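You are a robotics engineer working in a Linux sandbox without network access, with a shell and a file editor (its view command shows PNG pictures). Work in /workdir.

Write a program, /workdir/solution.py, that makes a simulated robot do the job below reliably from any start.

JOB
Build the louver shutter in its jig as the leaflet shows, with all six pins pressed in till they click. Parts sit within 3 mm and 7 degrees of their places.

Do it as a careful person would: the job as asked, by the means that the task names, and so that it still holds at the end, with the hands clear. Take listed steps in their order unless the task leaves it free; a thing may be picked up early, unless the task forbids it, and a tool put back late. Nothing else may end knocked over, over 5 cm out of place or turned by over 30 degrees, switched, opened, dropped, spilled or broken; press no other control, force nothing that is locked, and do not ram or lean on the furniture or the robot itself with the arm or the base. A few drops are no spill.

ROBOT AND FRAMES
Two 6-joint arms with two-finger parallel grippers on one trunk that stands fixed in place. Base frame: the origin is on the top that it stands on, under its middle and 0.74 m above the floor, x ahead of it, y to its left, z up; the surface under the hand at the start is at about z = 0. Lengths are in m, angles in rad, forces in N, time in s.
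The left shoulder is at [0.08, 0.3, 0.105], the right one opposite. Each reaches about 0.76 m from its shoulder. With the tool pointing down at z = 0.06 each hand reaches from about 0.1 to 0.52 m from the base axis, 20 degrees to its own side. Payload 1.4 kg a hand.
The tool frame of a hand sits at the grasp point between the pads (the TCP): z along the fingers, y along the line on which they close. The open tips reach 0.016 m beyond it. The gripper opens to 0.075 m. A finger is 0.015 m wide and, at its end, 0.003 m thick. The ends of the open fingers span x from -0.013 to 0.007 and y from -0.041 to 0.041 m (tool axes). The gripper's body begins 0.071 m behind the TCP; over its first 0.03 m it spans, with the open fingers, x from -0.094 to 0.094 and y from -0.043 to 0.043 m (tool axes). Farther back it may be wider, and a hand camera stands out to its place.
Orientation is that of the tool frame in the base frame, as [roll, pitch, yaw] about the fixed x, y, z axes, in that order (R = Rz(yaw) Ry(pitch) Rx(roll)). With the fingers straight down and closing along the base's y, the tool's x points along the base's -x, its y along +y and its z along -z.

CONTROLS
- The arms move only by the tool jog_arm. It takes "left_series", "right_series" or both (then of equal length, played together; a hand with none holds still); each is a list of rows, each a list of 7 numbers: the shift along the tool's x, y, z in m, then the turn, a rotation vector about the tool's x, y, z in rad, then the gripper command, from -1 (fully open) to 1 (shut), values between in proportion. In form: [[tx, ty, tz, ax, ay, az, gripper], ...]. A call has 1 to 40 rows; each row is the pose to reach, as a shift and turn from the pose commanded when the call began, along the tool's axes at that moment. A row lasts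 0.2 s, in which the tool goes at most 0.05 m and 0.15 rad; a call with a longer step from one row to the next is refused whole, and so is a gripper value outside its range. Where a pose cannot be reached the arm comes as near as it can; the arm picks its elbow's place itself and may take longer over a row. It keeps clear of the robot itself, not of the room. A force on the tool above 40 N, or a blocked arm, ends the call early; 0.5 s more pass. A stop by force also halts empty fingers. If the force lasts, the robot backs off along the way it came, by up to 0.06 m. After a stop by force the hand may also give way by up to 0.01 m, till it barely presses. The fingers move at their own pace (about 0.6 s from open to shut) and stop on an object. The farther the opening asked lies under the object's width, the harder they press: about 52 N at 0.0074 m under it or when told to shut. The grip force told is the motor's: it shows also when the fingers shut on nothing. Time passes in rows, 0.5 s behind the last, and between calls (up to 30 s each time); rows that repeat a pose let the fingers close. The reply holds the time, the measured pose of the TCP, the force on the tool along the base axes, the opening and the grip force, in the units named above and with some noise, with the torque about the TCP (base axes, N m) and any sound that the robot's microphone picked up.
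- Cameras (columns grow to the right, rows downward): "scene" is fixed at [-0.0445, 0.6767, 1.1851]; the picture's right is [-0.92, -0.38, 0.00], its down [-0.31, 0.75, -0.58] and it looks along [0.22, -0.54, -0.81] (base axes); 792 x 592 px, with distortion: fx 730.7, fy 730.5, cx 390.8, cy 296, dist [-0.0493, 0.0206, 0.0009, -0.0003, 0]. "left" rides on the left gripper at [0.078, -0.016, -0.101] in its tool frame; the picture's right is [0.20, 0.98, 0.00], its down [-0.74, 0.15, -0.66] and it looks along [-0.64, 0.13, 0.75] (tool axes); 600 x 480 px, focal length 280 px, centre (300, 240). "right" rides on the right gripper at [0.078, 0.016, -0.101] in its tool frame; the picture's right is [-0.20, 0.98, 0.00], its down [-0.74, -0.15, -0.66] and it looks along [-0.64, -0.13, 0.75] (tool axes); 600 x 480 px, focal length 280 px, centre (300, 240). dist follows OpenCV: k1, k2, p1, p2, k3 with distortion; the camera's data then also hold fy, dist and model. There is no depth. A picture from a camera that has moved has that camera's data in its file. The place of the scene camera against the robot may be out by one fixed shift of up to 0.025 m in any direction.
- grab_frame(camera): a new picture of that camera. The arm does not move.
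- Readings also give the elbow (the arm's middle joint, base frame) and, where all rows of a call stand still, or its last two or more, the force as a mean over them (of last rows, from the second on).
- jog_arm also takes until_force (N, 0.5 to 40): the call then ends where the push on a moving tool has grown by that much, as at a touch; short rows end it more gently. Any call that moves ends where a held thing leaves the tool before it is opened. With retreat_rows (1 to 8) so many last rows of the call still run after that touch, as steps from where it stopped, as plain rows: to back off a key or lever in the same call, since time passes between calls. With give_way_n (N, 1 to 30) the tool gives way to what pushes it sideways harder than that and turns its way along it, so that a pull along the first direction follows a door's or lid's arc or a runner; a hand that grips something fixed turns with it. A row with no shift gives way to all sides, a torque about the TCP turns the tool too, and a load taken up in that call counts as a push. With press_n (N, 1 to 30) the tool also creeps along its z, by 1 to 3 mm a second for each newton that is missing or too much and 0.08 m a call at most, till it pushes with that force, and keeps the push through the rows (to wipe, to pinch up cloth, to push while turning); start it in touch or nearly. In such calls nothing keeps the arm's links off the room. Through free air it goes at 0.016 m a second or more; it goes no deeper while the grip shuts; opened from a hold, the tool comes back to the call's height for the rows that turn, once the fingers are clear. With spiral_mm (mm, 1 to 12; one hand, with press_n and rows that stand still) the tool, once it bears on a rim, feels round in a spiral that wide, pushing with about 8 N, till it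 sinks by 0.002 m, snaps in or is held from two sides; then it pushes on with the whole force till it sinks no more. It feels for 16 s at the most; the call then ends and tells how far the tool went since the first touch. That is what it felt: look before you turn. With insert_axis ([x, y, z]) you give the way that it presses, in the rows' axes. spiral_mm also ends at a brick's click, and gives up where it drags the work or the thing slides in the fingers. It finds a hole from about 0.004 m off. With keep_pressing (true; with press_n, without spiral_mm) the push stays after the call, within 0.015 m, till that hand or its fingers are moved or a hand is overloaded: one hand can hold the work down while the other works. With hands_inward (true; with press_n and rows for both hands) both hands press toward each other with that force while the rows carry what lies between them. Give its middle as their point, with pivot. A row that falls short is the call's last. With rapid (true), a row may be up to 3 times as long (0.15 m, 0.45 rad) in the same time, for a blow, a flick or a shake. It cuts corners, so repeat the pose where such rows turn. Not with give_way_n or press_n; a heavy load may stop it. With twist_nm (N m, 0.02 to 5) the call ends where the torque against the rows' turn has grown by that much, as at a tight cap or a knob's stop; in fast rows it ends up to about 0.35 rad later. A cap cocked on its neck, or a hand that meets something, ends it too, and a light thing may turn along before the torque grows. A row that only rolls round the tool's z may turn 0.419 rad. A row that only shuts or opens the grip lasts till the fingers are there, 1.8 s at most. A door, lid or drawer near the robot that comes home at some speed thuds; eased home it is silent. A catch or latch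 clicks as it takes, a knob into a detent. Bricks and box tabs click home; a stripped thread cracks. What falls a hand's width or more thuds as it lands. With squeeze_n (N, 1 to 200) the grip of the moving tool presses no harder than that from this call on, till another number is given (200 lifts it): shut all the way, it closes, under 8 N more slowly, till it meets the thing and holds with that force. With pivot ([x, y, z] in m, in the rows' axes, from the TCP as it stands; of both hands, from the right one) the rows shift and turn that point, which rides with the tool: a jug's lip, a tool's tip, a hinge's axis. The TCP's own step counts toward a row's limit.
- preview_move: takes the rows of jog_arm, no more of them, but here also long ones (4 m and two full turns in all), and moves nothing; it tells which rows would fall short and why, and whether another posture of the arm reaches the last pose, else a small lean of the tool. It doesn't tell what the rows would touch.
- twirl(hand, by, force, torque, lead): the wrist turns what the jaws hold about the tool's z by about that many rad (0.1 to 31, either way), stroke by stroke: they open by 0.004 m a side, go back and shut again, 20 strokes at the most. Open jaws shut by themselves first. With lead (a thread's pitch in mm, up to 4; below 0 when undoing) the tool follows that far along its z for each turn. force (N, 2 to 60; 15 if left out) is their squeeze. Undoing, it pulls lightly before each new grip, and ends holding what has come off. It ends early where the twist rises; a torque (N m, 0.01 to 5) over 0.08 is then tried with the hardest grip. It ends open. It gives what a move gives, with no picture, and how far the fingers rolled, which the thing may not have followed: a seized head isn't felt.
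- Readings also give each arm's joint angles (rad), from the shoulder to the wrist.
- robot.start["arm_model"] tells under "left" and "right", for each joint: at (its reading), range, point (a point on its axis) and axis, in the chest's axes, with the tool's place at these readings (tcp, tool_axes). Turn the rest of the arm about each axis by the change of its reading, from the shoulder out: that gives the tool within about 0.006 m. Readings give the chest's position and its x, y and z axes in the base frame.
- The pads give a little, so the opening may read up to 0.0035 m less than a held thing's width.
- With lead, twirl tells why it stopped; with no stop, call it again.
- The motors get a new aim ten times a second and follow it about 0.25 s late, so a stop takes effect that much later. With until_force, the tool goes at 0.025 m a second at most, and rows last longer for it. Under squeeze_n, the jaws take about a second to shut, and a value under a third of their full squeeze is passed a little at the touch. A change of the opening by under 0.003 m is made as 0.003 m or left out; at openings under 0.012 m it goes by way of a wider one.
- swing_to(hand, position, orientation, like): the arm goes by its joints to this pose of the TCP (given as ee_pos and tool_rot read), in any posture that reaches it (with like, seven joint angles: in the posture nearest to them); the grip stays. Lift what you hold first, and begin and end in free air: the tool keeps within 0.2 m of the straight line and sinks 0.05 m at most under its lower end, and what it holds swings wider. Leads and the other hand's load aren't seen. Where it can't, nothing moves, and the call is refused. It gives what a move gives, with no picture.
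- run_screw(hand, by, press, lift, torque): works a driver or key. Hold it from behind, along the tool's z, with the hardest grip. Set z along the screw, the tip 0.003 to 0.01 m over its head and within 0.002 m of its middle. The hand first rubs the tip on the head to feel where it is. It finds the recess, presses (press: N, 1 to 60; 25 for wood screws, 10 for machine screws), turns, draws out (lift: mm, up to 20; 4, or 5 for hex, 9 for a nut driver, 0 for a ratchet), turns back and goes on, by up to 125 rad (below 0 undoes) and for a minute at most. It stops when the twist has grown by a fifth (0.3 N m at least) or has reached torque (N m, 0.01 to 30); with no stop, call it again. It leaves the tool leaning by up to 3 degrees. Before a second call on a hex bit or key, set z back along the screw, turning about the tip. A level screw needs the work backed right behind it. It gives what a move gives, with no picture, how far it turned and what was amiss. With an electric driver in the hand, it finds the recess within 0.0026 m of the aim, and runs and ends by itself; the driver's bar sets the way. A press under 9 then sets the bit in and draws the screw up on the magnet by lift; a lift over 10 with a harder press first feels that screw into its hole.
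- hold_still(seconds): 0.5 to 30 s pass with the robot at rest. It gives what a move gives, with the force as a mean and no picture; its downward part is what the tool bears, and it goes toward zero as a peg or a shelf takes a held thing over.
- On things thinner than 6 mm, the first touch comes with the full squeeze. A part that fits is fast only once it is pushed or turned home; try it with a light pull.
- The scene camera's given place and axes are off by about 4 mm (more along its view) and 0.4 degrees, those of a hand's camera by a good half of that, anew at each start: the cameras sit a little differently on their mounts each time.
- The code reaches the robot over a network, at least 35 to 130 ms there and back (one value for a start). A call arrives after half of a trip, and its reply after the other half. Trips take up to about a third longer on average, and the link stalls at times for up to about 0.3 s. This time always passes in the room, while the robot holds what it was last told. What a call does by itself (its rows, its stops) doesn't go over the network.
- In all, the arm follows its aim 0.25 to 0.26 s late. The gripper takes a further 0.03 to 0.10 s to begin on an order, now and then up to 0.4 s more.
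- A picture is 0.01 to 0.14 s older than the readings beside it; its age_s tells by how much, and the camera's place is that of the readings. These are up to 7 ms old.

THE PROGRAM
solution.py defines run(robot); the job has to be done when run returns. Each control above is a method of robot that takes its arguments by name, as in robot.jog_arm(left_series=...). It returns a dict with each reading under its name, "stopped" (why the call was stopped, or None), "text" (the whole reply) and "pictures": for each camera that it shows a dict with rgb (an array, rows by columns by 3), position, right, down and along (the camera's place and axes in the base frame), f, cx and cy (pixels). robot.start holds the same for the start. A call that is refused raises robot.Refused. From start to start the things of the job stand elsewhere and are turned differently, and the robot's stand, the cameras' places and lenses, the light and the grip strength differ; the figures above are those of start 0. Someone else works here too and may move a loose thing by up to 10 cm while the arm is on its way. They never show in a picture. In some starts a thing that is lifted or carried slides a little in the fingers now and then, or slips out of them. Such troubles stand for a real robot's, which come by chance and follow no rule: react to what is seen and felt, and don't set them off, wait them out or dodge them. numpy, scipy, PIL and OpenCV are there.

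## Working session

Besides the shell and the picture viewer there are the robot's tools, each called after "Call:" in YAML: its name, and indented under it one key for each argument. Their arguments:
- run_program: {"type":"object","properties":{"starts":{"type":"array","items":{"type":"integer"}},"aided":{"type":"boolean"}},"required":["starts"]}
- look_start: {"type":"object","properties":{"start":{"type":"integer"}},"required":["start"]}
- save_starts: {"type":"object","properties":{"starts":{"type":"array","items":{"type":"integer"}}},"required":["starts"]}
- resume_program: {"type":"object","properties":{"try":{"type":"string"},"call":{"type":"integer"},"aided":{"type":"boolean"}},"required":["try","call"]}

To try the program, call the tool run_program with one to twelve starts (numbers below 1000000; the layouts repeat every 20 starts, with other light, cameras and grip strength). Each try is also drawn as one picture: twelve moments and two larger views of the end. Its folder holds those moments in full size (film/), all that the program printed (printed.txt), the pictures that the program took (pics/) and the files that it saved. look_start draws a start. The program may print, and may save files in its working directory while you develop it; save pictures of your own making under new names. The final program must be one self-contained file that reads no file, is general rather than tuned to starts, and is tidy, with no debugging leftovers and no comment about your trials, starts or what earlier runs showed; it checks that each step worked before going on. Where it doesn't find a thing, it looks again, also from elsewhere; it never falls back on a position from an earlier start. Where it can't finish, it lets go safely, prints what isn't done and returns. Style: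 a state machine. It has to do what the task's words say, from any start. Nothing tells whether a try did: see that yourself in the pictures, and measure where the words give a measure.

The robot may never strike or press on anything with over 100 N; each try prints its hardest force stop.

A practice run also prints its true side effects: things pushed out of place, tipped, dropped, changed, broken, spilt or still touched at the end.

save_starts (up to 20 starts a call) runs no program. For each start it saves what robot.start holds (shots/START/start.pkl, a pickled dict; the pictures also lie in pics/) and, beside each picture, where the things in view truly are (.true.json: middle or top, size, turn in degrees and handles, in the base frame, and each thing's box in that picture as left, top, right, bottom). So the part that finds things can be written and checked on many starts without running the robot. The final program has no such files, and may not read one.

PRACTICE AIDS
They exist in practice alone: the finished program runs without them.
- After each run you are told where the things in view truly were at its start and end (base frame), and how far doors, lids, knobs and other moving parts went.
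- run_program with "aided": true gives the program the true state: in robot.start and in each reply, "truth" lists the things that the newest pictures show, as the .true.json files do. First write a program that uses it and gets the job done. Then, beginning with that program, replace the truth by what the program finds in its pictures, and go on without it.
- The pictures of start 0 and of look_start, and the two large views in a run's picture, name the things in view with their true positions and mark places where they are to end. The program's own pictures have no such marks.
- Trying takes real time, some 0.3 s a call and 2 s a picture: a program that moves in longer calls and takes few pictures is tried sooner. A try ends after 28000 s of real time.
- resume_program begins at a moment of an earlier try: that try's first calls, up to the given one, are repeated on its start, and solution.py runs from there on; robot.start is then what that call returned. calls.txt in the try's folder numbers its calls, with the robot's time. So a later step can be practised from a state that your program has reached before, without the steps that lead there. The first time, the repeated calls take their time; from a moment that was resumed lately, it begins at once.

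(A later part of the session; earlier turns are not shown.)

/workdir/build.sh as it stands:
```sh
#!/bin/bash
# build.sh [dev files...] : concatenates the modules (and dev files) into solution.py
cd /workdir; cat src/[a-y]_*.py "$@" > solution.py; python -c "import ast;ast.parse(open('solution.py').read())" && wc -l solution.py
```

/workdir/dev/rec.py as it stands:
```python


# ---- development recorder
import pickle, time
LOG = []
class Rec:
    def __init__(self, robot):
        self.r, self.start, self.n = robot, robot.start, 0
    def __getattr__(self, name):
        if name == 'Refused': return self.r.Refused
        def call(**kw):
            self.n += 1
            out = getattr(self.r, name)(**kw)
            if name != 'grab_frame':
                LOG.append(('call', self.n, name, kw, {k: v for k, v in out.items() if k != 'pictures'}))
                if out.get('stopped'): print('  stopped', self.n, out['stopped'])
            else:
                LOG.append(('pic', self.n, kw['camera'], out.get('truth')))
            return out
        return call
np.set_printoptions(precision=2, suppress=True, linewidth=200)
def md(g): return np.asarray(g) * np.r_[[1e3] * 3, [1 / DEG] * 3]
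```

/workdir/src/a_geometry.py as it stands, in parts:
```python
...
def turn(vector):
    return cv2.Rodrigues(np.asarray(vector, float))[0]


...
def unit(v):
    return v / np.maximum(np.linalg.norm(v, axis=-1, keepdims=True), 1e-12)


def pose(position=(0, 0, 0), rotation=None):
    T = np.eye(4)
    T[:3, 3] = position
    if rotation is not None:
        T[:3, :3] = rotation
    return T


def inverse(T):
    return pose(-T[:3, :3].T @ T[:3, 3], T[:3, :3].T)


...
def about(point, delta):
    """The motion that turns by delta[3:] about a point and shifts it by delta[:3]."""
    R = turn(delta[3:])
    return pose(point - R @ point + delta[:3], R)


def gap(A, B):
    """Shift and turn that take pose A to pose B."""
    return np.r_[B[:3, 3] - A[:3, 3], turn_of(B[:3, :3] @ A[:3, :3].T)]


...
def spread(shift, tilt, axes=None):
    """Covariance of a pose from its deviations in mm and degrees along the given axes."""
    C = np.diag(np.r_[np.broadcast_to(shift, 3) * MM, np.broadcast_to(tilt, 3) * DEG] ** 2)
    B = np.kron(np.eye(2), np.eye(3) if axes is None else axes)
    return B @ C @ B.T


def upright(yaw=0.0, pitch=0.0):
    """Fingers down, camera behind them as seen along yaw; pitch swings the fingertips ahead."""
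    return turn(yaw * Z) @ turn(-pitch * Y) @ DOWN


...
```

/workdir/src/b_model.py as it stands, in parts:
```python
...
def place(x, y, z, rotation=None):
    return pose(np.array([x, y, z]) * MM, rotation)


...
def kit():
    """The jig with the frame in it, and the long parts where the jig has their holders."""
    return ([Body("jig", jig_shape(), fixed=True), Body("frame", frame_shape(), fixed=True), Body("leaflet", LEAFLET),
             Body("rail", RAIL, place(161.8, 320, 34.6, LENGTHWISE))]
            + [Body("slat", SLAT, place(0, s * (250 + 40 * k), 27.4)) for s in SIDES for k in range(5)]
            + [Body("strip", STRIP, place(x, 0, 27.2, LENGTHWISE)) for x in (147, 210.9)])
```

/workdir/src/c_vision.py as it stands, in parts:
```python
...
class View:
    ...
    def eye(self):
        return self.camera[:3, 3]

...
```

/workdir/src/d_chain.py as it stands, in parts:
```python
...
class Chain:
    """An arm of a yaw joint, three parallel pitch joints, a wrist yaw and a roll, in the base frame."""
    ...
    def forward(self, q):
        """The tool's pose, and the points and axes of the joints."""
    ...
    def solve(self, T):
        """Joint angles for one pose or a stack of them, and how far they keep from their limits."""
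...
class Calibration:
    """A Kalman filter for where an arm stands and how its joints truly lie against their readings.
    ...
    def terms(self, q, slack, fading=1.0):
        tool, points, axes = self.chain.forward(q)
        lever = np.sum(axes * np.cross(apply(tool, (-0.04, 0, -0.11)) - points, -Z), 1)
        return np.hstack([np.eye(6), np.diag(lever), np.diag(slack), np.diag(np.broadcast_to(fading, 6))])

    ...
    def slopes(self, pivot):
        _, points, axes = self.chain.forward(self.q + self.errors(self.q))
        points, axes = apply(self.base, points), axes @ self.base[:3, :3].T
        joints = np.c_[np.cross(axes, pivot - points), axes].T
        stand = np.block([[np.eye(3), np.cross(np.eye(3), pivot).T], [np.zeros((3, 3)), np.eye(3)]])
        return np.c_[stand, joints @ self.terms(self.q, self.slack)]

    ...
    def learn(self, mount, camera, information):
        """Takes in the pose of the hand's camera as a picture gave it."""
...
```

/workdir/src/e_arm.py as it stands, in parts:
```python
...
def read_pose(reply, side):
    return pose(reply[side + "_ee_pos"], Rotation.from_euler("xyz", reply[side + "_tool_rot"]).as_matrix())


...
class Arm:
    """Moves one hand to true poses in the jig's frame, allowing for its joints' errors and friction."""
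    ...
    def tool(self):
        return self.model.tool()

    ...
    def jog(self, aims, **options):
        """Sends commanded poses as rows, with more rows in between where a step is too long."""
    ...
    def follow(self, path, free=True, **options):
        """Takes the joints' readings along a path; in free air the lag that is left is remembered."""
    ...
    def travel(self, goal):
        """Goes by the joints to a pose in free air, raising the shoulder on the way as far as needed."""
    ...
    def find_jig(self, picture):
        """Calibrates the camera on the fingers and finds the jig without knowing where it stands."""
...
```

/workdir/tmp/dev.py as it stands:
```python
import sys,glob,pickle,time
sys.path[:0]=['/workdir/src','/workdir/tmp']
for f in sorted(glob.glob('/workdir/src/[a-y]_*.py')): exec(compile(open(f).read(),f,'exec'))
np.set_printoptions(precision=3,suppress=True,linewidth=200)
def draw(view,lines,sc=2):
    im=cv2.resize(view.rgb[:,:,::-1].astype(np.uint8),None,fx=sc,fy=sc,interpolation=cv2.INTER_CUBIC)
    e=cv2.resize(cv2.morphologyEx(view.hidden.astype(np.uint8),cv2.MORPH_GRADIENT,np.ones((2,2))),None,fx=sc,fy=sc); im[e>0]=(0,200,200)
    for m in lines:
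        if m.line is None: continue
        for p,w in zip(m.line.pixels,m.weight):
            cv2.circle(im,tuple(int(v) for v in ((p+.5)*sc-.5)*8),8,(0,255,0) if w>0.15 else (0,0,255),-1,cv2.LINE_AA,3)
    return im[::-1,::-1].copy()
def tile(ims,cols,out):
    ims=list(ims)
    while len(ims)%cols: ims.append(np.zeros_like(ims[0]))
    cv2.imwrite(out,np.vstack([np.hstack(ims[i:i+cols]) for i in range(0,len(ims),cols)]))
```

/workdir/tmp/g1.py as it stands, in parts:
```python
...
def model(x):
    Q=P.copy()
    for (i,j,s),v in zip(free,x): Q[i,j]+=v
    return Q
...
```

View /workdir/tmp/a.png

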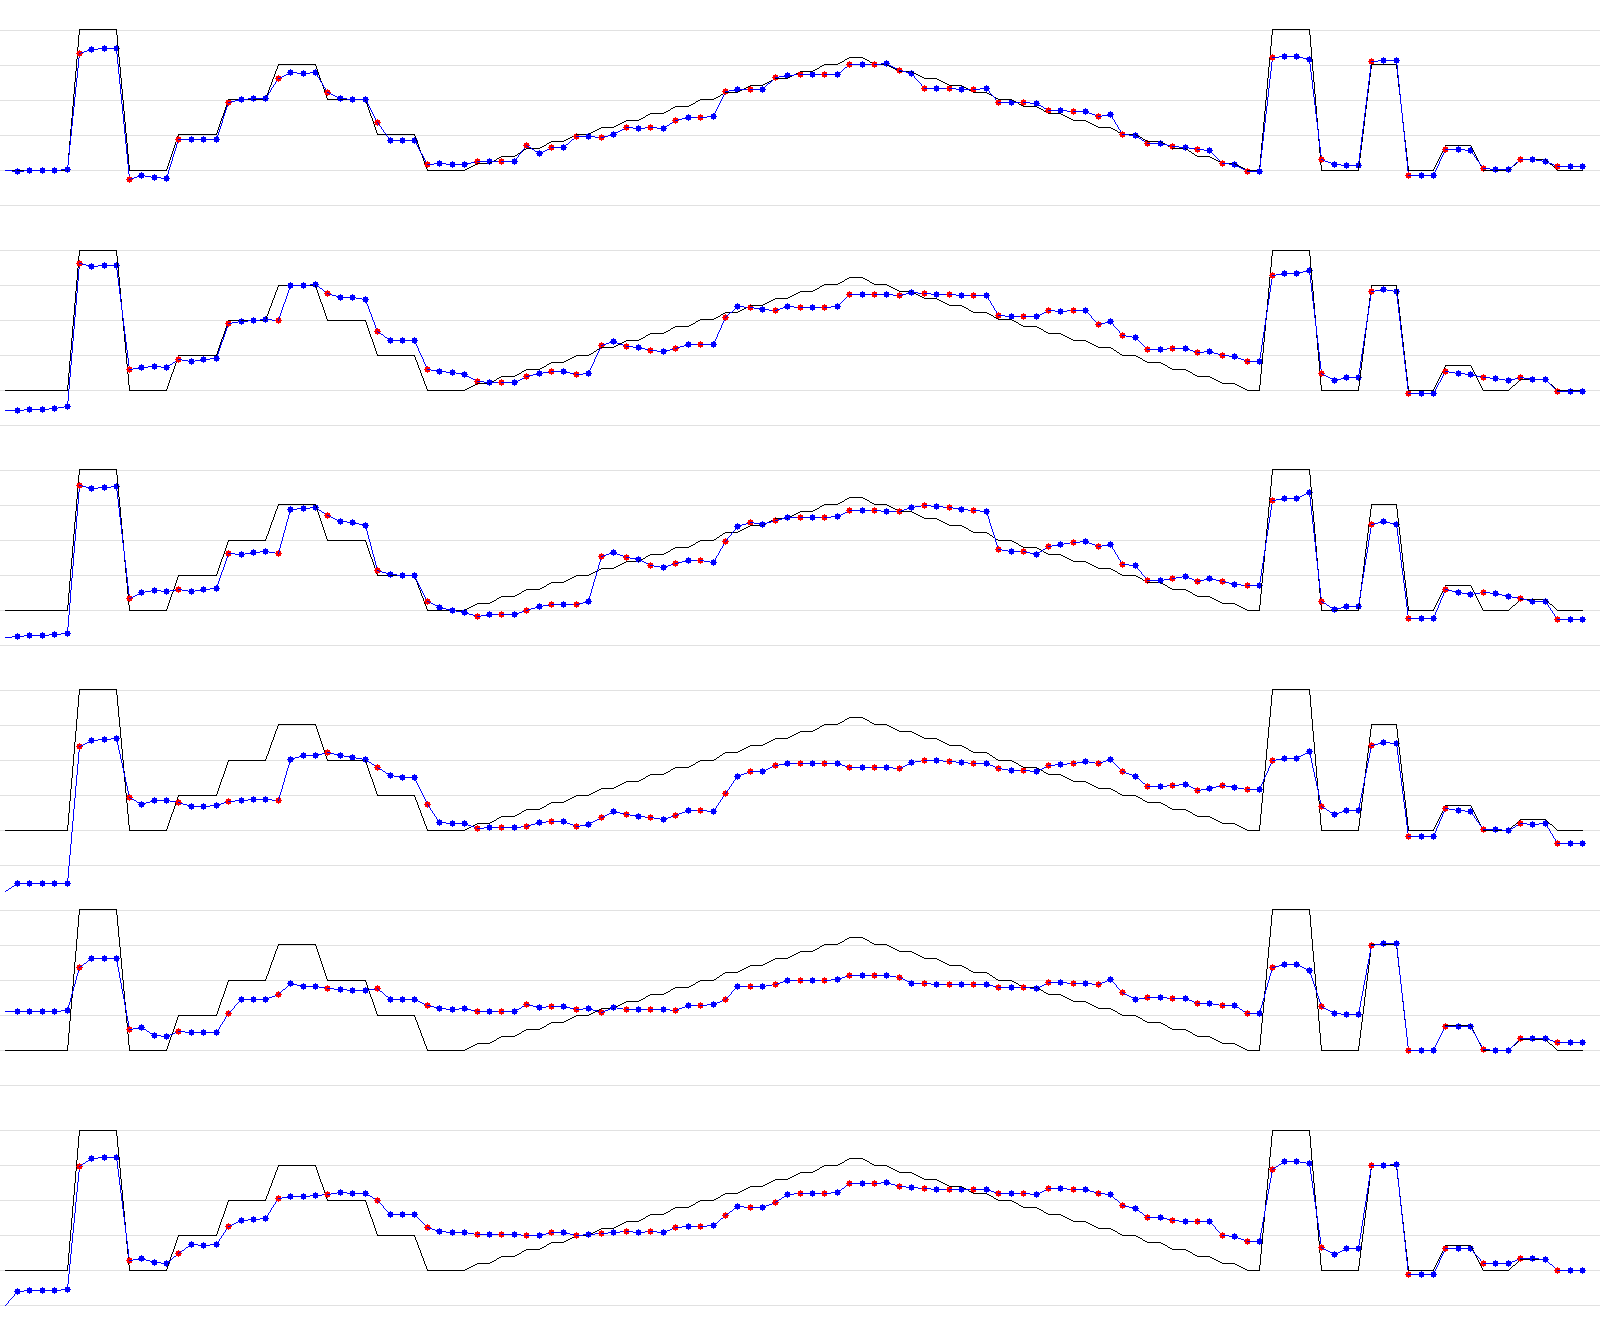

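```bash
cd /workdir/tmp; cat > h3.py <<'E'
from dev import *
np.set_printoptions(precision=1,suppress=True,linewidth=220)
o=pickle.load(open(sorted(glob.glob('../runs/*_start10/log.pkl'))[-1],'rb')); st=pickle.load(open('../shots/10/start.pkl','rb')); c=Chain(st['arm_model']['right'],pose(st['chest position']))
T0=c.forward(o[0][2])[0]
f=lambda v:' '.join('%5.1f'%x for x in v*1e3)
for i,(tag,t,cmd,q) in enumerate(o):
    if 37<i<72 or i>108 and (tag=='d' or o[i-1][0]=='w'): print(tag,'%.1f'%t,f(gap(T0,c.forward(cmd)[0])[:3]),'| err',f(gap(c.forward(cmd)[0],c.forward(q)[0])),'| lag',f(cmd-q))
E
python h3.py
```

```text
m 45.4  -0.4   0.3   0.1 | err   1.3  -0.2   0.8  -3.7  -3.2 -10.4 | lag  -0.5   0.3   3.8  -1.6  -8.9  -8.2
w 46.4  -0.4   0.3   0.1 | err   1.3  -0.2   0.7  -3.7  -3.2 -10.4 | lag  -0.5   0.3   3.4  -1.2  -8.9  -8.2
m 47.2  -0.7   0.6   0.1 | err   1.7  -0.5   0.6  -3.7  -1.4  -9.8 | lag   1.5  -1.7   5.4  -3.2  -6.9  -6.2
w 48.2  -0.7   0.6   0.1 | err   1.7  -0.5   0.6  -3.7  -1.4  -9.8 | lag   1.5  -1.7   5.4  -3.2  -6.9  -6.2
m 49.0  -1.1   0.9   0.2 | err   1.0  -0.1   0.6  -4.8  -1.5  -5.4 | lag  -0.9  -2.0   6.3  -4.9  -7.0  -3.8
w 50.1  -1.1   0.9   0.2 | err   1.4  -0.6   0.6  -3.8  -1.5  -7.2 | lag   1.3  -1.2   5.1  -3.9  -6.1  -3.8
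m 50.8  -1.5   1.2   0.3 | err   1.2  -0.5   0.6  -3.9   0.3  -5.6 | lag   1.4  -2.8   6.6  -5.6  -4.5  -2.6
w 51.9  -1.5   1.2   0.3 | err   1.2  -0.5   0.6  -3.9   0.3  -5.6 | lag   1.4  -2.8   6.6  -5.6  -4.5  -2.6
m 52.7  -1.8   1.5   0.4 | err   0.5  -0.2   0.1  -4.8   4.1  -1.2 | lag   0.5  -5.7   8.4  -8.9  -1.7   0.0
w 53.7  -1.8   1.5   0.4 | err   0.4  -0.2  -0.0  -4.8   4.1  -1.2 | lag   0.3  -5.4   7.7  -8.4  -1.8  -0.1
m 54.5  -2.2   1.8   0.4 | err  -1.6  -2.2  -1.3  -5.8   9.0  -0.8 | lag   2.8   0.8  -3.3  -8.5   1.4   1.7
w 55.5  -2.2   1.8   0.4 | err  -1.6  -2.1  -1.3  -5.9   7.0  -0.8 | lag   1.9   1.9  -4.5  -6.7  -0.1   1.4
m 56.3  -2.5   2.1   0.5 | err  -1.7  -1.7  -1.4  -5.9   9.8   1.8 | lag   1.9  -1.6  -1.0  -9.5   2.4   3.1
w 57.4  -2.5   2.1   0.5 | err  -1.6  -1.7  -1.3  -5.9   9.8   1.8 | lag   2.1  -1.9  -0.3 -10.0   2.5   3.2
m 58.1  -2.9   2.4   0.6 | err  -1.0  -1.8  -1.2  -6.0  11.6   2.4 | lag   3.9  -4.9   3.2 -12.4   4.4   5.1
w 59.2  -2.9   2.4   0.6 | err  -0.9  -1.8  -1.1  -6.0  11.6   2.4 | lag   4.1  -5.1   3.8 -12.9   4.5   5.3
m 59.9  -3.3   2.7   0.7 | err  -1.3  -1.5  -1.1  -5.1  13.3   4.2 | lag   3.8  -6.0   4.7 -13.9   6.7   5.9
w 61.0  -3.3   2.7   0.7 | err  -1.3  -1.4  -1.0  -5.2  11.3   4.2 | lag   2.9  -4.9   3.8 -12.5   5.2   5.6
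m 61.8  -3.6   3.0   0.7 | err  -0.9  -1.7  -1.1  -5.3  13.2   4.8 | lag   4.9  -6.9   5.8 -14.5   7.2   7.6
w 62.9  -3.6   3.0   0.7 | err  -0.9  -1.6  -1.0  -5.3  13.2   4.8 | lag   4.6  -7.0   6.4 -14.8   7.1   7.3
m 63.6  -4.0   3.3   0.8 | err  -2.5  -0.5  -0.1  -1.8   9.8   9.2 | lag  -0.4  -1.3   2.5 -11.6   7.7   6.3
w 64.7  -4.0   3.3   0.8 | err  -2.3  -0.7  -0.3  -2.0   5.8   6.2 | lag  -1.1   2.0  -1.9  -6.8   3.8   4.0
m 65.5  -4.4   3.6   0.9 | err  -1.9  -1.0  -0.7  -2.1   7.6   6.8 | lag   1.1  -0.5  -1.0  -7.3   5.9   6.2
w 66.5  -4.4   3.6   0.9 | err  -1.8  -0.9  -0.7  -2.1   7.6   6.8 | lag   1.1  -1.1  -0.4  -7.3   5.9   6.1
m 67.3  -4.7   3.9   1.0 | err  -2.2  -0.3  -1.1  -2.3   9.4   9.4 | lag  -0.5  -3.2   0.5  -7.7   7.2   6.6
w 68.3  -4.7   3.9   1.0 | err  -2.3  -0.3  -1.1  -2.3   9.4   7.4 | lag  -1.0  -2.3  -0.6  -7.1   6.2   4.3
m 69.1  -5.1   4.2   1.1 | err  -1.9  -0.5  -1.2  -2.5  11.2   8.1 | lag   0.8  -4.5   1.7  -9.0   8.1   6.1
w 70.2  -5.1   4.2   1.1 | err  -1.9  -0.5  -1.2  -2.5  11.2   8.1 | lag   0.8  -4.5   1.7  -9.0   8.1   6.1
m 70.9  -5.5   4.5   1.1 | err  -1.6  -0.8  -1.3  -2.6  13.0   8.7 | lag   2.8  -6.5   3.7 -11.0  10.1   8.1
w 72.0  -5.5   4.5   1.1 | err  -1.7  -0.8  -1.3  -2.6  13.0   8.7 | lag   2.6  -6.2   3.3 -11.0  10.0   7.9
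m 72.8  -5.8   4.8   1.2 | err  -2.5  -0.9  -0.9  -2.8  14.8   9.3 | lag   1.8  -4.6   3.5 -14.1  10.8   7.3
w 73.8  -5.8   4.8   1.2 | err  -2.5  -0.9  -0.9  -2.8  14.8   9.3 | lag   1.8  -4.6   3.5 -14.1  10.8   7.3
m 74.6  -5.5   4.5   1.1 | err  -2.9  -0.6  -0.8  -2.6  13.0   8.7 | lag  -0.2  -2.6   1.5 -12.1   8.8   5.3
w 75.6  -5.5   4.5   1.1 | err  -2.9  -0.5  -0.8  -2.6  13.0   8.7 | lag  -0.5  -2.8   1.8 -12.1   8.7   5.1
w 114.4   0.0   0.0   0.0 | err   1.6  -0.1   0.7  -1.9  -9.1  -8.6 | lag  -1.1   3.5  -1.1   5.4 -10.2  -6.2
d 117.2  -5.5   4.5   1.1 | err  -0.2   0.3   0.7  -1.2   1.9   1.1 | lag  -1.0  -2.0   5.5  -5.8   0.2   0.0
w 119.3  -5.5   4.5   1.1 | err  -0.1   0.4   0.8  -1.3   0.9   1.1 | lag  -1.4  -1.8   5.7  -5.4  -0.6  -0.1
d 122.1   0.0   0.0   0.0 | err   0.6  -0.3   0.3  -0.5  -0.1  -0.4 | lag   1.5  -1.1   2.4  -1.7   0.0   1.2
w 124.2   0.0   0.0   0.0 | err   0.6  -0.3   0.3  -0.5  -0.1  -0.4 | lag   1.5  -1.1   2.4  -1.7   0.0   1.2
d 127.0  -1.3   1.1   0.3 | err   0.3  -0.2  -0.3  -0.8   1.2  -0.3 | lag   1.2  -1.8   1.1  -1.0   0.4   0.8
w 129.2  -1.3   1.1   0.3 | err   0.5  -0.1  -0.1  -0.8   1.2  -0.3 | lag   1.3  -2.5   2.7  -1.8   0.4   0.9
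d 131.9   0.0   0.0   0.0 | err  -1.1  -0.6  -0.3  -0.4   1.9  -1.4 | lag  -0.3   3.6  -5.1   0.2  -0.0  -2.0
w 134.1   0.0   0.0   0.0 | err  -0.9  -0.5  -0.2  -0.4   1.9  -1.4 | lag  -0.2   2.8  -3.9  -0.2   0.0  -1.9
d 136.8  -0.5   0.5   0.1 | err  -0.2  -0.2   0.0  -0.6   0.6  -0.5 | lag   0.1   0.6  -0.2  -1.1  -0.3  -0.3
w 138.9  -0.5   0.5   0.1 | err   0.0  -0.2   0.0  -0.6   0.6  -0.5 | lag   0.5  -0.0   0.5  -1.3  -0.2   0.0
d 141.7   0.0   0.0   0.0 | err  -0.1  -0.1   0.4  -2.4  -0.1   0.2 | lag  -1.0  -0.4   2.7  -3.7  -2.1   0.1
w 143.8   0.0   0.0   0.0 | err  -0.1  -0.1   0.4  -2.4  -0.1   0.2 | lag  -1.0  -0.4   2.7  -3.7  -2.1   0.1
```

```bash
cd /workdir; cat > dev/explore3.py <<'E'

def run(robot):
    robot = Rec(robot); scene = kit(); arms = {h: Arm(robot, h, scene) for h in ('left', 'right')}
    out = []; rng = np.random.default_rng(1)
    P = np.array([3.5, 7, 7, 14, 13, 11]) * 1e-3
    alt = lambda a, n, rep=1, end=0: [f for k in range(n) for f in [(-1) ** k * (a + (end - a) * k / n)] * rep] + [0]
    pats = dict(B=[0, 0, 1.3, 1.3, -1, -1, 0.7, 0.7, -0.4, -0.4, 0], C=alt(1.5, 10), D=alt(2.5, 14), E=alt(1.3, 8, 2), F=alt(1.6, 24), G=alt(1.0, 6, 2), H=alt(1.4, 14, 2, 0.2))
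    for h, T in (('right', pose([0.0, -0.1, 0.12], turn(0.75 * X) @ upright(0, 0.0))), ('left', pose([0.0, 0.15, 0.11], upright(0, 0.1)))):
        a = arms[h]; a.find_jig(robot.start['pictures'][h]); home = a.tool; a.travel(T)
        base = a.chain.solve(a.aim)[0]; T0, pts, ax = a.chain.forward(base); J = np.cross(ax, T0[:3, 3] - pts).T
        sg = min(product((-1, 1), repeat=6), key=lambda s: np.linalg.norm(J @ (P * s))); print(sg, J @ (P * sg) * 1e3)
        for k in range(10):
            for name, pat in pats.items():
                G = about(T0[:3, 3], rng.normal(size=6) * np.r_[[0.003] * 3, [0.01] * 3]) @ T0; q = a.chain.solve(G)[0]
                a.jog([a.chain.forward(q + P * sg * f)[0] for f in [0] + pat]); out.append((h, name, gap(a.aim, read_pose(a.reply, h)), q - a.model.q))
        for name in pats:
            e = np.array([o[2] for o in out if o[:2] == (h, name)]) * 1e3
            print(h, name, 'mean', e.mean(0).round(1), 'std', e.std(0))
        a.travel(home)
    pickle.dump(out, open('log.pkl', 'wb'))
E
./build.sh dev/rec.py dev/explore3.py
```

```text
917 solution.py
```

Call:
run_program:
  starts: [10,3]

```text
start 10: the program ran to its end; ended at 606 s after 144 calls; force stops 0; side effects: none; picture: runs/008_start10/film.png
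truly, at the start (base frame, m): louver slat middle [0.284, 0.295, 0.028], turned -90.0 degrees; louver slat middle [0.284, 0.335, 0.028], turned -90.0 degrees; louver slat middle [0.284, 0.375, 0.028], turned -90.0 degrees; louver slat middle [0.284, 0.415, 0.028], turned -90.0 degrees; louver slat middle [0.284, 0.455, 0.028], turned -90.0 degrees; louver slat middle [0.284, -0.205, 0.028], turned -90.0 degrees; louver slat middle [0.284, -0.245, 0.028], turned -90.0 degrees; louver slat middle [0.284, -0.285, 0.028], turned -90.0 degrees; louver slat middle [0.284, -0.325, 0.028], turned -90.0 degrees; louver slat middle [0.284, -0.365, 0.028], turned -90.0 degrees; middle rail middle [0.446, 0.365, 0.035], turned 0.0 degrees; cover strip middle [0.431, 0.045, 0.028], turned -90.0 degrees; cover strip middle [0.495, 0.045, 0.028], turned -90.0 degrees; strip pin middle [0.395, -0.369, 0.02], turned -166.0 degrees; strip pin middle [0.285, -0.411, 0.007], turned 111.0 degrees; strip pin middle [0.389, -0.227, 0.02], turned -137.0 degrees
truly, at the end (base frame, m): louver slat middle [0.284, 0.295, 0.028], turned -90.0 degrees; louver slat middle [0.284, 0.335, 0.028], turned -90.0 degrees; louver slat middle [0.284, 0.375, 0.028], turned -90.0 degrees; louver slat middle [0.284, 0.415, 0.028], turned -90.0 degrees; louver slat middle [0.284, 0.455, 0.028], turned -90.0 degrees; louver slat middle [0.284, -0.205, 0.028], turned -90.0 degrees; louver slat middle [0.284, -0.245, 0.028], turned -90.0 degrees; louver slat middle [0.284, -0.285, 0.028], turned -90.0 degrees; louver slat middle [0.284, -0.325, 0.028], turned -90.0 degrees; louver slat middle [0.284, -0.365, 0.028], turned -90.0 degrees; middle rail middle [0.446, 0.365, 0.035], turned 0.0 degrees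; cover strip middle [0.431, 0.045, 0.028], turned -90.0 degrees; cover strip middle [0.495, 0.045, 0.028], turned -90.0 degrees; strip pin middle [0.395, -0.369, 0.02], turned -166.0 degrees; strip pin middle [0.285, -0.411, 0.007], turned 111.0 degrees; strip pin middle [0.389, -0.227, 0.02], turned -137.0 degrees
(-1, 1, -1, 1, -1, -1) [-1.22 -0.51 -0.01]
right B mean [-0.  -0.3  0.2  1.3  0.2  1.4] std [0.43 0.35 0.51 1.18 2.05 1.81]
right C mean [-0.  -0.3  0.5  2.6  1.2  2.1] std [0.72 0.86 0.87 4.24 3.43 2.39]
right D mean [-0.1 -0.2  0.4  0.6  1.9  1.3] std [0.52 0.27 0.31 1.9  2.28 1.11]
right E mean [-0.2 -0.4  0.2  0.9  1.9  0.4] std [0.62 0.19 0.37 1.04 0.91 1.96]
right F mean [-0.2 -0.5  0.2  0.1  2.3  0.2] std [0.65 0.27 0.67 1.8  1.69 1.24]
right G mean [ 0.  -0.4  0.1  0.   1.2  1.7] std [0.36 0.49 0.79 2.52 2.06 1.62]
right H mean [ 0.2  0.1  0.3  0.3 -0.1  0.9] std [0.56 0.4  0.41 1.15 1.94 1.46]
(-1, -1, 1, -1, -1, -1) [ 0.91 -1.36 -0.12]
left B mean [ 0.1  0.3 -0.   0.7 -0.1 -1.4] std [0.6  0.24 0.35 1.35 1.45 1.83]
left C mean [ 0.1 -0.1 -0.3 -0.1 -0.7 -3.4] std [0.45 0.43 0.31 1.73 2.65 2.62]
left D mean [-0.   0.3 -0.3  0.7 -1.1 -1.2] std [0.31 0.44 0.15 0.67 1.24 1.84]
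left E mean [ 0.   0.3 -0.5  1.6  0.5 -1.2] std [0.5  0.39 0.52 0.65 1.82 1.34]
left F mean [ 0.   0.4 -0.2  0.8 -0.1 -1.6] std [0.49 0.24 0.33 1.14 1.65 2.25]
left G mean [-0.1  0.5 -0.5  0.8  0.9 -1.2] std [0.52 0.32 0.37 1.39 1.64 1.72]
left H mean [ 0.   0.4 -0.4  1.   0.1 -1. ] std [0.39 0.47 0.27 1.3  1.41 1.65]

start 3: the program ran to its end; ended at 613 s after 144 calls; force stops 0; side effects: none; picture: runs/008_start3/film.png
truly, at the start (base frame, m): louver slat middle [0.284, 0.295, 0.028], turned -90.0 degrees; louver slat middle [0.284, 0.335, 0.028], turned -90.0 degrees; louver slat middle [0.284, 0.375, 0.028], turned -90.0 degrees; louver slat middle [0.284, 0.415, 0.028], turned -90.0 degrees; louver slat middle [0.284, 0.455, 0.028], turned -90.0 degrees; louver slat middle [0.284, -0.205, 0.028], turned -90.0 degrees; louver slat middle [0.284, -0.245, 0.028], turned -90.0 degrees; louver slat middle [0.284, -0.285, 0.028], turned -90.0 degrees; louver slat middle [0.284, -0.325, 0.028], turned -90.0 degrees; louver slat middle [0.284, -0.365, 0.028], turned -90.0 degrees; middle rail middle [0.446, 0.365, 0.035], turned 0.0 degrees; cover strip middle [0.431, 0.045, 0.028], turned -90.0 degrees; cover strip middle [0.495, 0.045, 0.028], turned -90.0 degrees; strip pin middle [0.195, -0.165, 0.02], turned 167.0 degrees; strip pin middle [0.518, -0.392, 0.02], turned 148.0 degrees; strip pin middle [0.509, -0.364, 0.02], turned -22.0 degrees
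truly, at the end (base frame, m): louver slat middle [0.284, 0.295, 0.028], turned -90.0 degrees; louver slat middle [0.284, 0.335, 0.028], turned -90.0 degrees; louver slat middle [0.284, 0.375, 0.028], turned -90.0 degrees; louver slat middle [0.284, 0.415, 0.028], turned -90.0 degrees; louver slat middle [0.284, 0.455, 0.028], turned -90.0 degrees; louver slat middle [0.284, -0.205, 0.028], turned -90.0 degrees; louver slat middle [0.284, -0.245, 0.028], turned -90.0 degrees; louver slat middle [0.284, -0.285, 0.028], turned -90.0 degrees; louver slat middle [0.284, -0.325, 0.028], turned -90.0 degrees; louver slat middle [0.284, -0.365, 0.028], turned -90.0 degrees; middle rail middle [0.446, 0.365, 0.035], turned 0.0 degrees; cover strip middle [0.431, 0.045, 0.028], turned -90.0 degrees; cover strip middle [0.495, 0.045, 0.028], turned -90.0 degrees; strip pin middle [0.195, -0.165, 0.02], turned 167.0 degrees; strip pin middle [0.518, -0.392, 0.02], turned 148.0 degrees; strip pin middle [0.509, -0.364, 0.02], turned -22.0 degrees
(-1, 1, -1, 1, -1, -1) [-1.02 -0.27  0.96]
right B mean [-0.1 -0.1  0.2  1.  -0.5  0.6] std [0.69 0.46 0.66 2.66 1.75 2.21]
right C mean [-0.1 -0.6  0.2  1.4  0.3  0.8] std [0.77 0.6  0.61 3.15 3.54 3.07]
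right D mean [-0.2 -0.4  0.   0.5  1.6  0.5] std [0.57 0.32 0.35 1.13 1.92 1.91]
right E mean [-0.3  0.1  0.  -1.1  1.1  0.4] std [0.83 0.4  0.24 1.19 1.85 1.68]
right F mean [ 0.  -0.4 -0.1 -0.3 -0.1 -1.2] std [0.52 0.54 0.74 2.99 2.63 1.93]
right G mean [-0.5 -0.4 -0.3 -0.7  0.   0.1] std [0.76 0.49 0.63 2.04 3.47 2.03]
right H mean [ 0.3 -0.2 -0.  -0.9 -0.9 -0.2] std [0.52 0.46 0.22 1.13 1.47 1.5 ]
(-1, -1, 1, -1, -1, -1) [ 1.01 -1.33 -0.3 ]
left B mean [ 0.   0.   0.3  1.4  0.9 -0.4] std [0.44 0.53 0.62 1.41 1.72 1.87]
left C mean [-0.1 -0.1 -0.2  0.   0.9 -1.9] std [0.7  0.35 0.5  2.79 2.93 3.19]
left D mean [0.2 0.3 0.1 1.1 0.2 0.3] std [0.43 0.35 0.42 1.   1.71 2.03]
left E mean [-0.1  0.2  0.1  1.1  1.8  1.6] std [0.34 0.33 0.35 0.91 1.38 2.11]
left F mean [ 0.1 -0.1 -0.2  0.5  1.3 -0.9] std [0.76 0.37 0.42 2.18 2.47 2.25]
left G mean [ 0.1  0.1 -0.1  0.9  1.2  0.5] std [0.4  0.49 0.5  1.75 2.18 2.35]
left H mean [0.1 0.2 0.  0.8 1.4 1.9] std [0.49 0.55 0.43 1.57 2.17 2.58]
```

```bash
cd /workdir/tmp; cat > h4.py <<'E'
from dev import *
np.set_printoptions(precision=1,suppress=True,linewidth=220)
for s in (7,10,13):
    LOG,data,am=pickle.load(open(f'../runs/006_start{s}/log.pkl','rb')); st=pickle.load(open(f'../shots/{s}/start.pkl','rb'))
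    J=place(284,{7:-5}.get(s,45),0)
    for h in ('left','right'):
        c=Chain(am[h],pose(st['chest position'])); D=[d for d in data if d['h']==h]
        print(s,h,'share min %.2f med %.2f count min %d'%(min(d['share'] for d in D),np.median([d['share'] for d in D]),min(d['count'] for d in D)))
        D=[d for d in D if d['share']>0.6 and d['count']>150]
        inn=np.array([gap(d['pred']@inverse(d['mount']),d['cam']@inverse(d['mount'])) for d in D])*1e3; far=np.array([d['tag']=='far' for d in D]); late=np.arange(len(D))>8
        print('   innovation far',np.sqrt((inn[far&late]**2).mean(0)),'near',np.sqrt((inn[~far&late]**2).mean(0)))
        E=np.array([c.solve(J@d['cam']@inverse(d['mount']))[0]-d['q'] for d in D])*1e3
        cal=Calibration(c,np.eye(4),D[0]['q']); F=np.array([cal.terms(d['q'],d['slack']) for d in D])
        print('   mean',E.mean(0),'std',E.std(0))
        for j in range(6):
            lev=F[:,j,6+j]; A=np.c_[np.ones(len(D)),lev,F[:,j,12+j],np.tanh(lev/0.005)*(j>=3),[d['q'][j] for d in D]]
            x=np.linalg.solve(A.T@A+np.diag([0,1e-4,1e-3,1e-2,1e-2]),A.T@E[:,j]); print('     j%d'%j,x,'res %.1f'%np.std(E[:,j]-A@x),end='')
            if j%3==2: print()
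E
python h4.py
```

```text
7 left share min 0.77 med 0.93 count min 528
   innovation far [0.7 0.8 0.5 4.2 2.4 1.6] near [0.4 0.3 0.4 1.6 1.1 1. ]
   mean [  2.1 -49.8  58.7 -65.  -31.3 -14.9] std [11.   6.6 20.7 18.8  5.8 10.1]
     j0 [-17.3   0.   -2.6   0.   35.5] res 3.9     j1 [-70.1  78.9  -1.6   0.  -22.8] res 5.9     j2 [158.9 -14.2   0.8   0.  -57.9] res 8.1
     j3 [  44.8 -616.     0.1   -3.7  -94.5] res 16.3     j4 [-95.7 645.3  -0.5   1.   40.6] res 5.0     j5 [-16.7  18.8   1.8   3.2   3. ] res 9.5
7 right share min 0.24 med 0.95 count min 214
   innovation far [0.9 1.4 0.7 3.4 3.2 2.5] near [0.6 0.6 0.7 1.7 2.1 2. ]
   mean [ -3.   81.2 -66.5  79.1  26.3 -38.1] std [34.4 13.8 36.9 38.4  9.7 36.8]
     j0 [ 26.1   0.   -4.7   0.  -70.9] res 7.2     j1 [ 129.7 -176.4   -1.6    0.    73.2] res 10.6     j2 [-284.2  174.     0.5    0.    90.1] res 13.5
     j3 [-218.9 2555.6   -5.8   -0.8  226.4] res 23.9     j4 [-12.  813.8  -1.   -1.5  21.3] res 8.3     j5 [-47.1 -43.2  -1.5 -83.2 -14.9] res 34.3
10 left share min 0.77 med 0.88 count min 580
   innovation far [0.8 0.8 0.5 3.6 2.6 1.4] near [0.2 0.4 0.3 1.7 1.3 1.5]
   mean [-28.5  47.6 -36.2  51.1 -24.7  43.4] std [14.6  9.7 16.8 17.7  7.5 13.6]
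     j0 [-21.9   0.   -5.9   0.  -25.3] res 5.1     j1 [  79.5 -115.5   -1.1    0.    10. ] res 7.7     j2 [-124.5  196.1   -2.     0.    17.7] res 12.3
     j3 [ 132.3 -785.1   -0.8    8.5  -65.7] res 14.9     j4 [-97.7 799.   -0.2  -0.7  47.7] res 5.6     j5 [ 43.9 -42.1   1.8 -14.8  -4.7] res 12.7
10 right share min 0.76 med 0.94 count min 672
   innovation far [0.7 0.8 0.8 3.2 2.8 2.1] near [0.4 0.3 0.4 1.2 1.4 1.5]
   mean [-32.3  10.1   2.4  13.8 -54.   -0.3] std [ 4.7  5.6 12.2  7.6  4.9  5.4]
     j0 [-33.3   0.   -2.2   0.    1.6] res 4.3     j1 [ 30.7 -69.6  -0.2   0.   11.7] res 5.2     j2 [-35.3 229.8   0.5   0.  -15.3] res 9.1
     j3 [  45.4 -289.4   -0.3    2.7  -26.3] res 6.2     j4 [-99.2 441.4  -1.1   3.1  28.6] res 4.3     j5 [ 3.6  3.2  0.5  3.6 -5.4] res 4.0
13 left share min 0.75 med 0.93 count min 579
   innovation far [0.8 0.7 0.7 4.3 2.9 1.5] near [0.4 0.4 0.3 1.2 1.6 2. ]
   mean [  4.6 -32.7  35.7 -34.9  24.   88.3] std [8.5 3.8 8.4 9.3 5.7 7.8]
     j0 [-5.6  0.  -2.4  0.  25.6] res 2.8     j1 [-32.5  -7.2  -0.5   0.   10.7] res 2.9     j2 [ 63.5  72.6   0.8   0.  -26.7] res 4.2
     j3 [-23.3  22.   -2.2  -1.9 -11.3] res 8.5     j4 [12.8 -8.4 -0.1  2.7  7. ] res 5.5     j5 [85.9  8.   1.  -6.7  1.6] res 7.6
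13 right share min 0.26 med 0.93 count min 230
   innovation far [0.6 0.8 0.6 3.8 2.2 2.3] near [0.3 0.3 0.5 1.8 1.3 1.3]
   mean [-12.   17.4  -6.9  22.8   6.5   9.1] std [ 3.9  5.7 11.8  6.4  5.7  4.9]
     j0 [-10.3   0.   -3.    0.   -2.4] res 2.3     j1 [ 44.1 -86.4  -1.5   0.   14.1] res 4.3     j2 [-63.5 233.4  -0.5   0.   -6.1] res 9.6
     j3 [ 8.7 47.1 -0.6  2.1 12.2] res 6.1     j4 [-38.1 429.1   1.8   5.1  28. ] res 5.0     j5 [10.7 -2.2 -0.3  7.2 -1.1] res 4.7
```

```bash
cd /workdir/tmp; cat > h5.py <<'E'
from dev import *
from scipy.optimize import minimize
np.set_printoptions(precision=2,suppress=True,linewidth=220)
seqs=[]
for s in (7,10,13):
    LOG,data,am=pickle.load(open(f'../runs/006_start{s}/log.pkl','rb')); st=pickle.load(open(f'../shots/{s}/start.pkl','rb'))
    J=place(284,{7:-5}.get(s,45),0)
    for h in ('left','right'):
        c=Chain(am[h],pose(st['chest position'])); D=[d for d in data if d['h']==h and d['share']>0.6 and d['count']>150]
        cal=Calibration(c,inverse(J),D[0]['q'])
        for rep in range(2):
            P0=Calibration(c,inverse(J),D[0]['q']).covariance; cal.covariance=P0.copy()
            for d in D: cal.follow(d['q']); cal.slack=d['slack']; cal.learn(d['mount'],d['cam'],d['info'])
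        print(s,h,'base',cal.state[:6]*1e3,'off',cal.state[6:12]*1e3,'sag',cal.state[12:18]*1e3,'slack',cal.state[18:24]*1e3)
        x=cal.state.copy(); x[24:]=0; rows=[]
        for d in D:
            cal.q,cal.slack,cal.state=d['q'],d['slack'],x; b=cal.tool()@d['mount']; S=cal.slopes(b[:3,3]); T=cal.tool()
            M=np.r_[np.c_[np.eye(3),np.cross(np.eye(3),b[:3,3]-T[:3,3]).T],np.c_[np.zeros((3,3)),np.eye(3)]]@np.kron(np.eye(2),T[:3,:3])
            _,pts,ax=c.forward(d['q']); L=np.c_[np.r_[unit(pts[2]-pts[1]),0,0,0],np.r_[unit(pts[3]-pts[2]),0,0,0],np.r_[ax[1],0,0,0]]
            rows.append((gap(b,d['cam'])+S@x,np.c_[S[:,:24],M,L,S[:,6:12]*(d['q']-c.home),S[:,6:12]*np.sin(2*d['q']),S[:,6:12]*np.tanh(np.diag(cal.terms(d['q'],d['slack'])[:,6:12])/0.004)],S[:,24:],np.linalg.inv(d['info']+np.linalg.inv(spread(50,20))),d['q']))
        seqs.append(rows)
names='basexy basez tilt yaw off123 off456 sag23 sag456 slack1 slack23 slack456 mountp mountr link slope sin2 tanh r1 r23 r4 r56 w1 w23 w456 la lb pix fp fr'.split()
x0=np.log([.012,.001,.002,.03,.01,.04,.02,.05,.003,.002,.002,.0005,.003,.001,.003,.001,.001,.0015,.002,.003,.003,.0007,.0007,.0007,.3,.8,1,.00008,.0005])
def nll(x,show=False):
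    p=dict(zip(names,np.exp(x))); g=lambda *k:[p[a] for a in k]; tot=0; inn=[]
    sd=np.r_[g('basexy','basexy','basez','tilt','tilt','yaw'),[p['off123']]*3,[p['off456']]*3,0,[p['sag23']]*2,[p['sag456']]*3,g('slack1','slack23','slack23'),[p['slack456']]*3,[p['mountp']]*3,[p['mountr']]*3,[p['link']]*3,[p['slope']]*6,[p['sin2']]*6,0,0,0,[p['tanh']]*3]
    R=np.array(g('r1','r23','r23','r4','r56','r56')); W=np.array(g('w1','w23','w23','w456','w456','w456'))
    for rows in seqs:
        n=len(sd); P=np.diag(np.r_[sd,R]**2); m=np.zeros(n+6); last=rows[0][4]
        for i,(y,A,B,N,q) in enumerate(rows):
            st=q-last; last=q; f=np.r_[np.ones(n),np.exp(-np.abs(st)/p['la']-np.linalg.norm(st)/p['lb'])]; m*=f; P*=np.outer(f,f); P[n:,n:]+=np.diag(R**2*(1-f[n:]**2))
            H=np.c_[A,B]; S=H@P@H.T+N*p['pix']**2+np.diag([p['fp']**2]*3+[p['fr']**2]*3)+B*W**2@B.T; r=y-H@m; Si=np.linalg.inv(S); K=P@H.T@Si
            tot+=0.5*np.linalg.slogdet(S)[1]+8*np.log(1+r@Si@r/10); m+=K@r; P-=K@H@P; P=(P+P.T)/2
            if i>8: inn.append(np.r_[r,np.linalg.norm(st)>0.2])
    if show: inn=np.array(inn); print([np.sqrt((inn[inn[:,6]==k,:6]**2).mean(0))*1e3 for k in (1,0)])
    return tot+0.05*np.sum((x-x0)**2)
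print(nll(x0,True)); r=minimize(nll,x0,method='L-BFGS-B',options=dict(maxiter=30,eps=1e-4)); print(nll(r.x,True)); print({k:float('%.2g'%v) for k,v in zip(names,np.exp(r.x))})
E
export OMP_NUM_THREADS=1 OPENBLAS_NUM_THREADS=1; time python h5.py
```

```text
7 left base [-8.59  6.4   0.06  1.3  -3.87 13.26] off [  3.34  -7.76  -4.91 -49.99 -38.56 -25.21] sag [ 0.   27.76 -2.96 62.49  9.45 -0.06] slack [-2.27 -0.63 -0.09  0.02 -0.75 -0.5 ]
7 right base [ 21.24   3.98 -10.31  -7.92  -6.34   7.45] off [ -1.62  -7.53  -9.74 108.61  21.52 -29.05] sag [  0.    18.66  -1.73  71.72 103.17  -8.4 ] slack [-3.07 -0.38  0.09 -0.22 -0.47 -0.66]
10 left base [16.84  5.12 -3.38  0.55 -9.73  7.07] off [ -2.25  -0.02 -11.46  67.59 -23.09  62.38] sag [ 0.   20.92 14.22 91.15 47.02  3.7 ] slack [-2.93 -0.55 -0.28 -0.29 -0.56 -0.18]
10 right base [ 11.52  -7.51   0.4   -4.22 -12.23 -13.65] off [ -4.16  -2.72  10.07  10.17 -60.84  17.36] sag [  0.    30.99  -3.11  96.26 119.98  -2.17] slack [-2.66 -0.3   0.17 -0.4  -0.43 -0.5 ]
13 left base [ -5.57   3.07   2.42  -0.43 -12.63  -1.84] off [  3.35  -4.41   6.05 -32.06  17.9   90.79] sag [ 0.   28.5  -9.37 85.02 53.84 -1.89] slack [-2.58 -0.45  0.35 -0.07 -0.35 -0.49]
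13 right base [  7.83  -1.61   0.03  -1.48 -16.5    4.58] off [-3.02  2.97 -5.63 29.15  0.24 25.82] sag [ 0.   20.92 27.85 46.08 78.35 -7.76] slack [-2.74 -0.65  0.08 -0.4  -0.71 -0.44]
[array([0.49, 0.41, 0.66, 3.34, 2.58, 1.87]), array([0.32, 0.22, 0.43, 1.37, 1.44, 1.38])]
-10062.67826340517
[array([0.37, 0.3 , 0.34, 1.45, 1.64, 1.25]), array([0.33, 0.22, 0.37, 1.18, 1.41, 1.19])]
-10764.45119089164
{'basexy': 0.011, 'basez': 0.0038, 'tilt': 0.0089, 'yaw': 0.0085, 'off123': 0.0047, 'off456': 0.049, 'sag23': 0.013, 'sag456': 0.053, 'slack1': 0.0026, 'slack23': 0.00032, 'slack456': 0.00036, 'mountp': 0.0006, 'mountr': 0.0021, 'link': 0.00023, 'slope': 0.00014, 'sin2': 0.00066, 'tanh': 0.0015, 'r1': 0.00012, 'r23': 0.00037, 'r4': 0.00057, 'r56': 0.00051, 'w1': 0.0005, 'w23': 0.00036, 'w456': 0.00027, 'la': 0.25, 'lb': 0.44, 'pix': 0.79, 'fp': 0.00013, 'fr': 0.00056}
real	0m17.998s
user	0m17.895s
sys	0m0.056s
```

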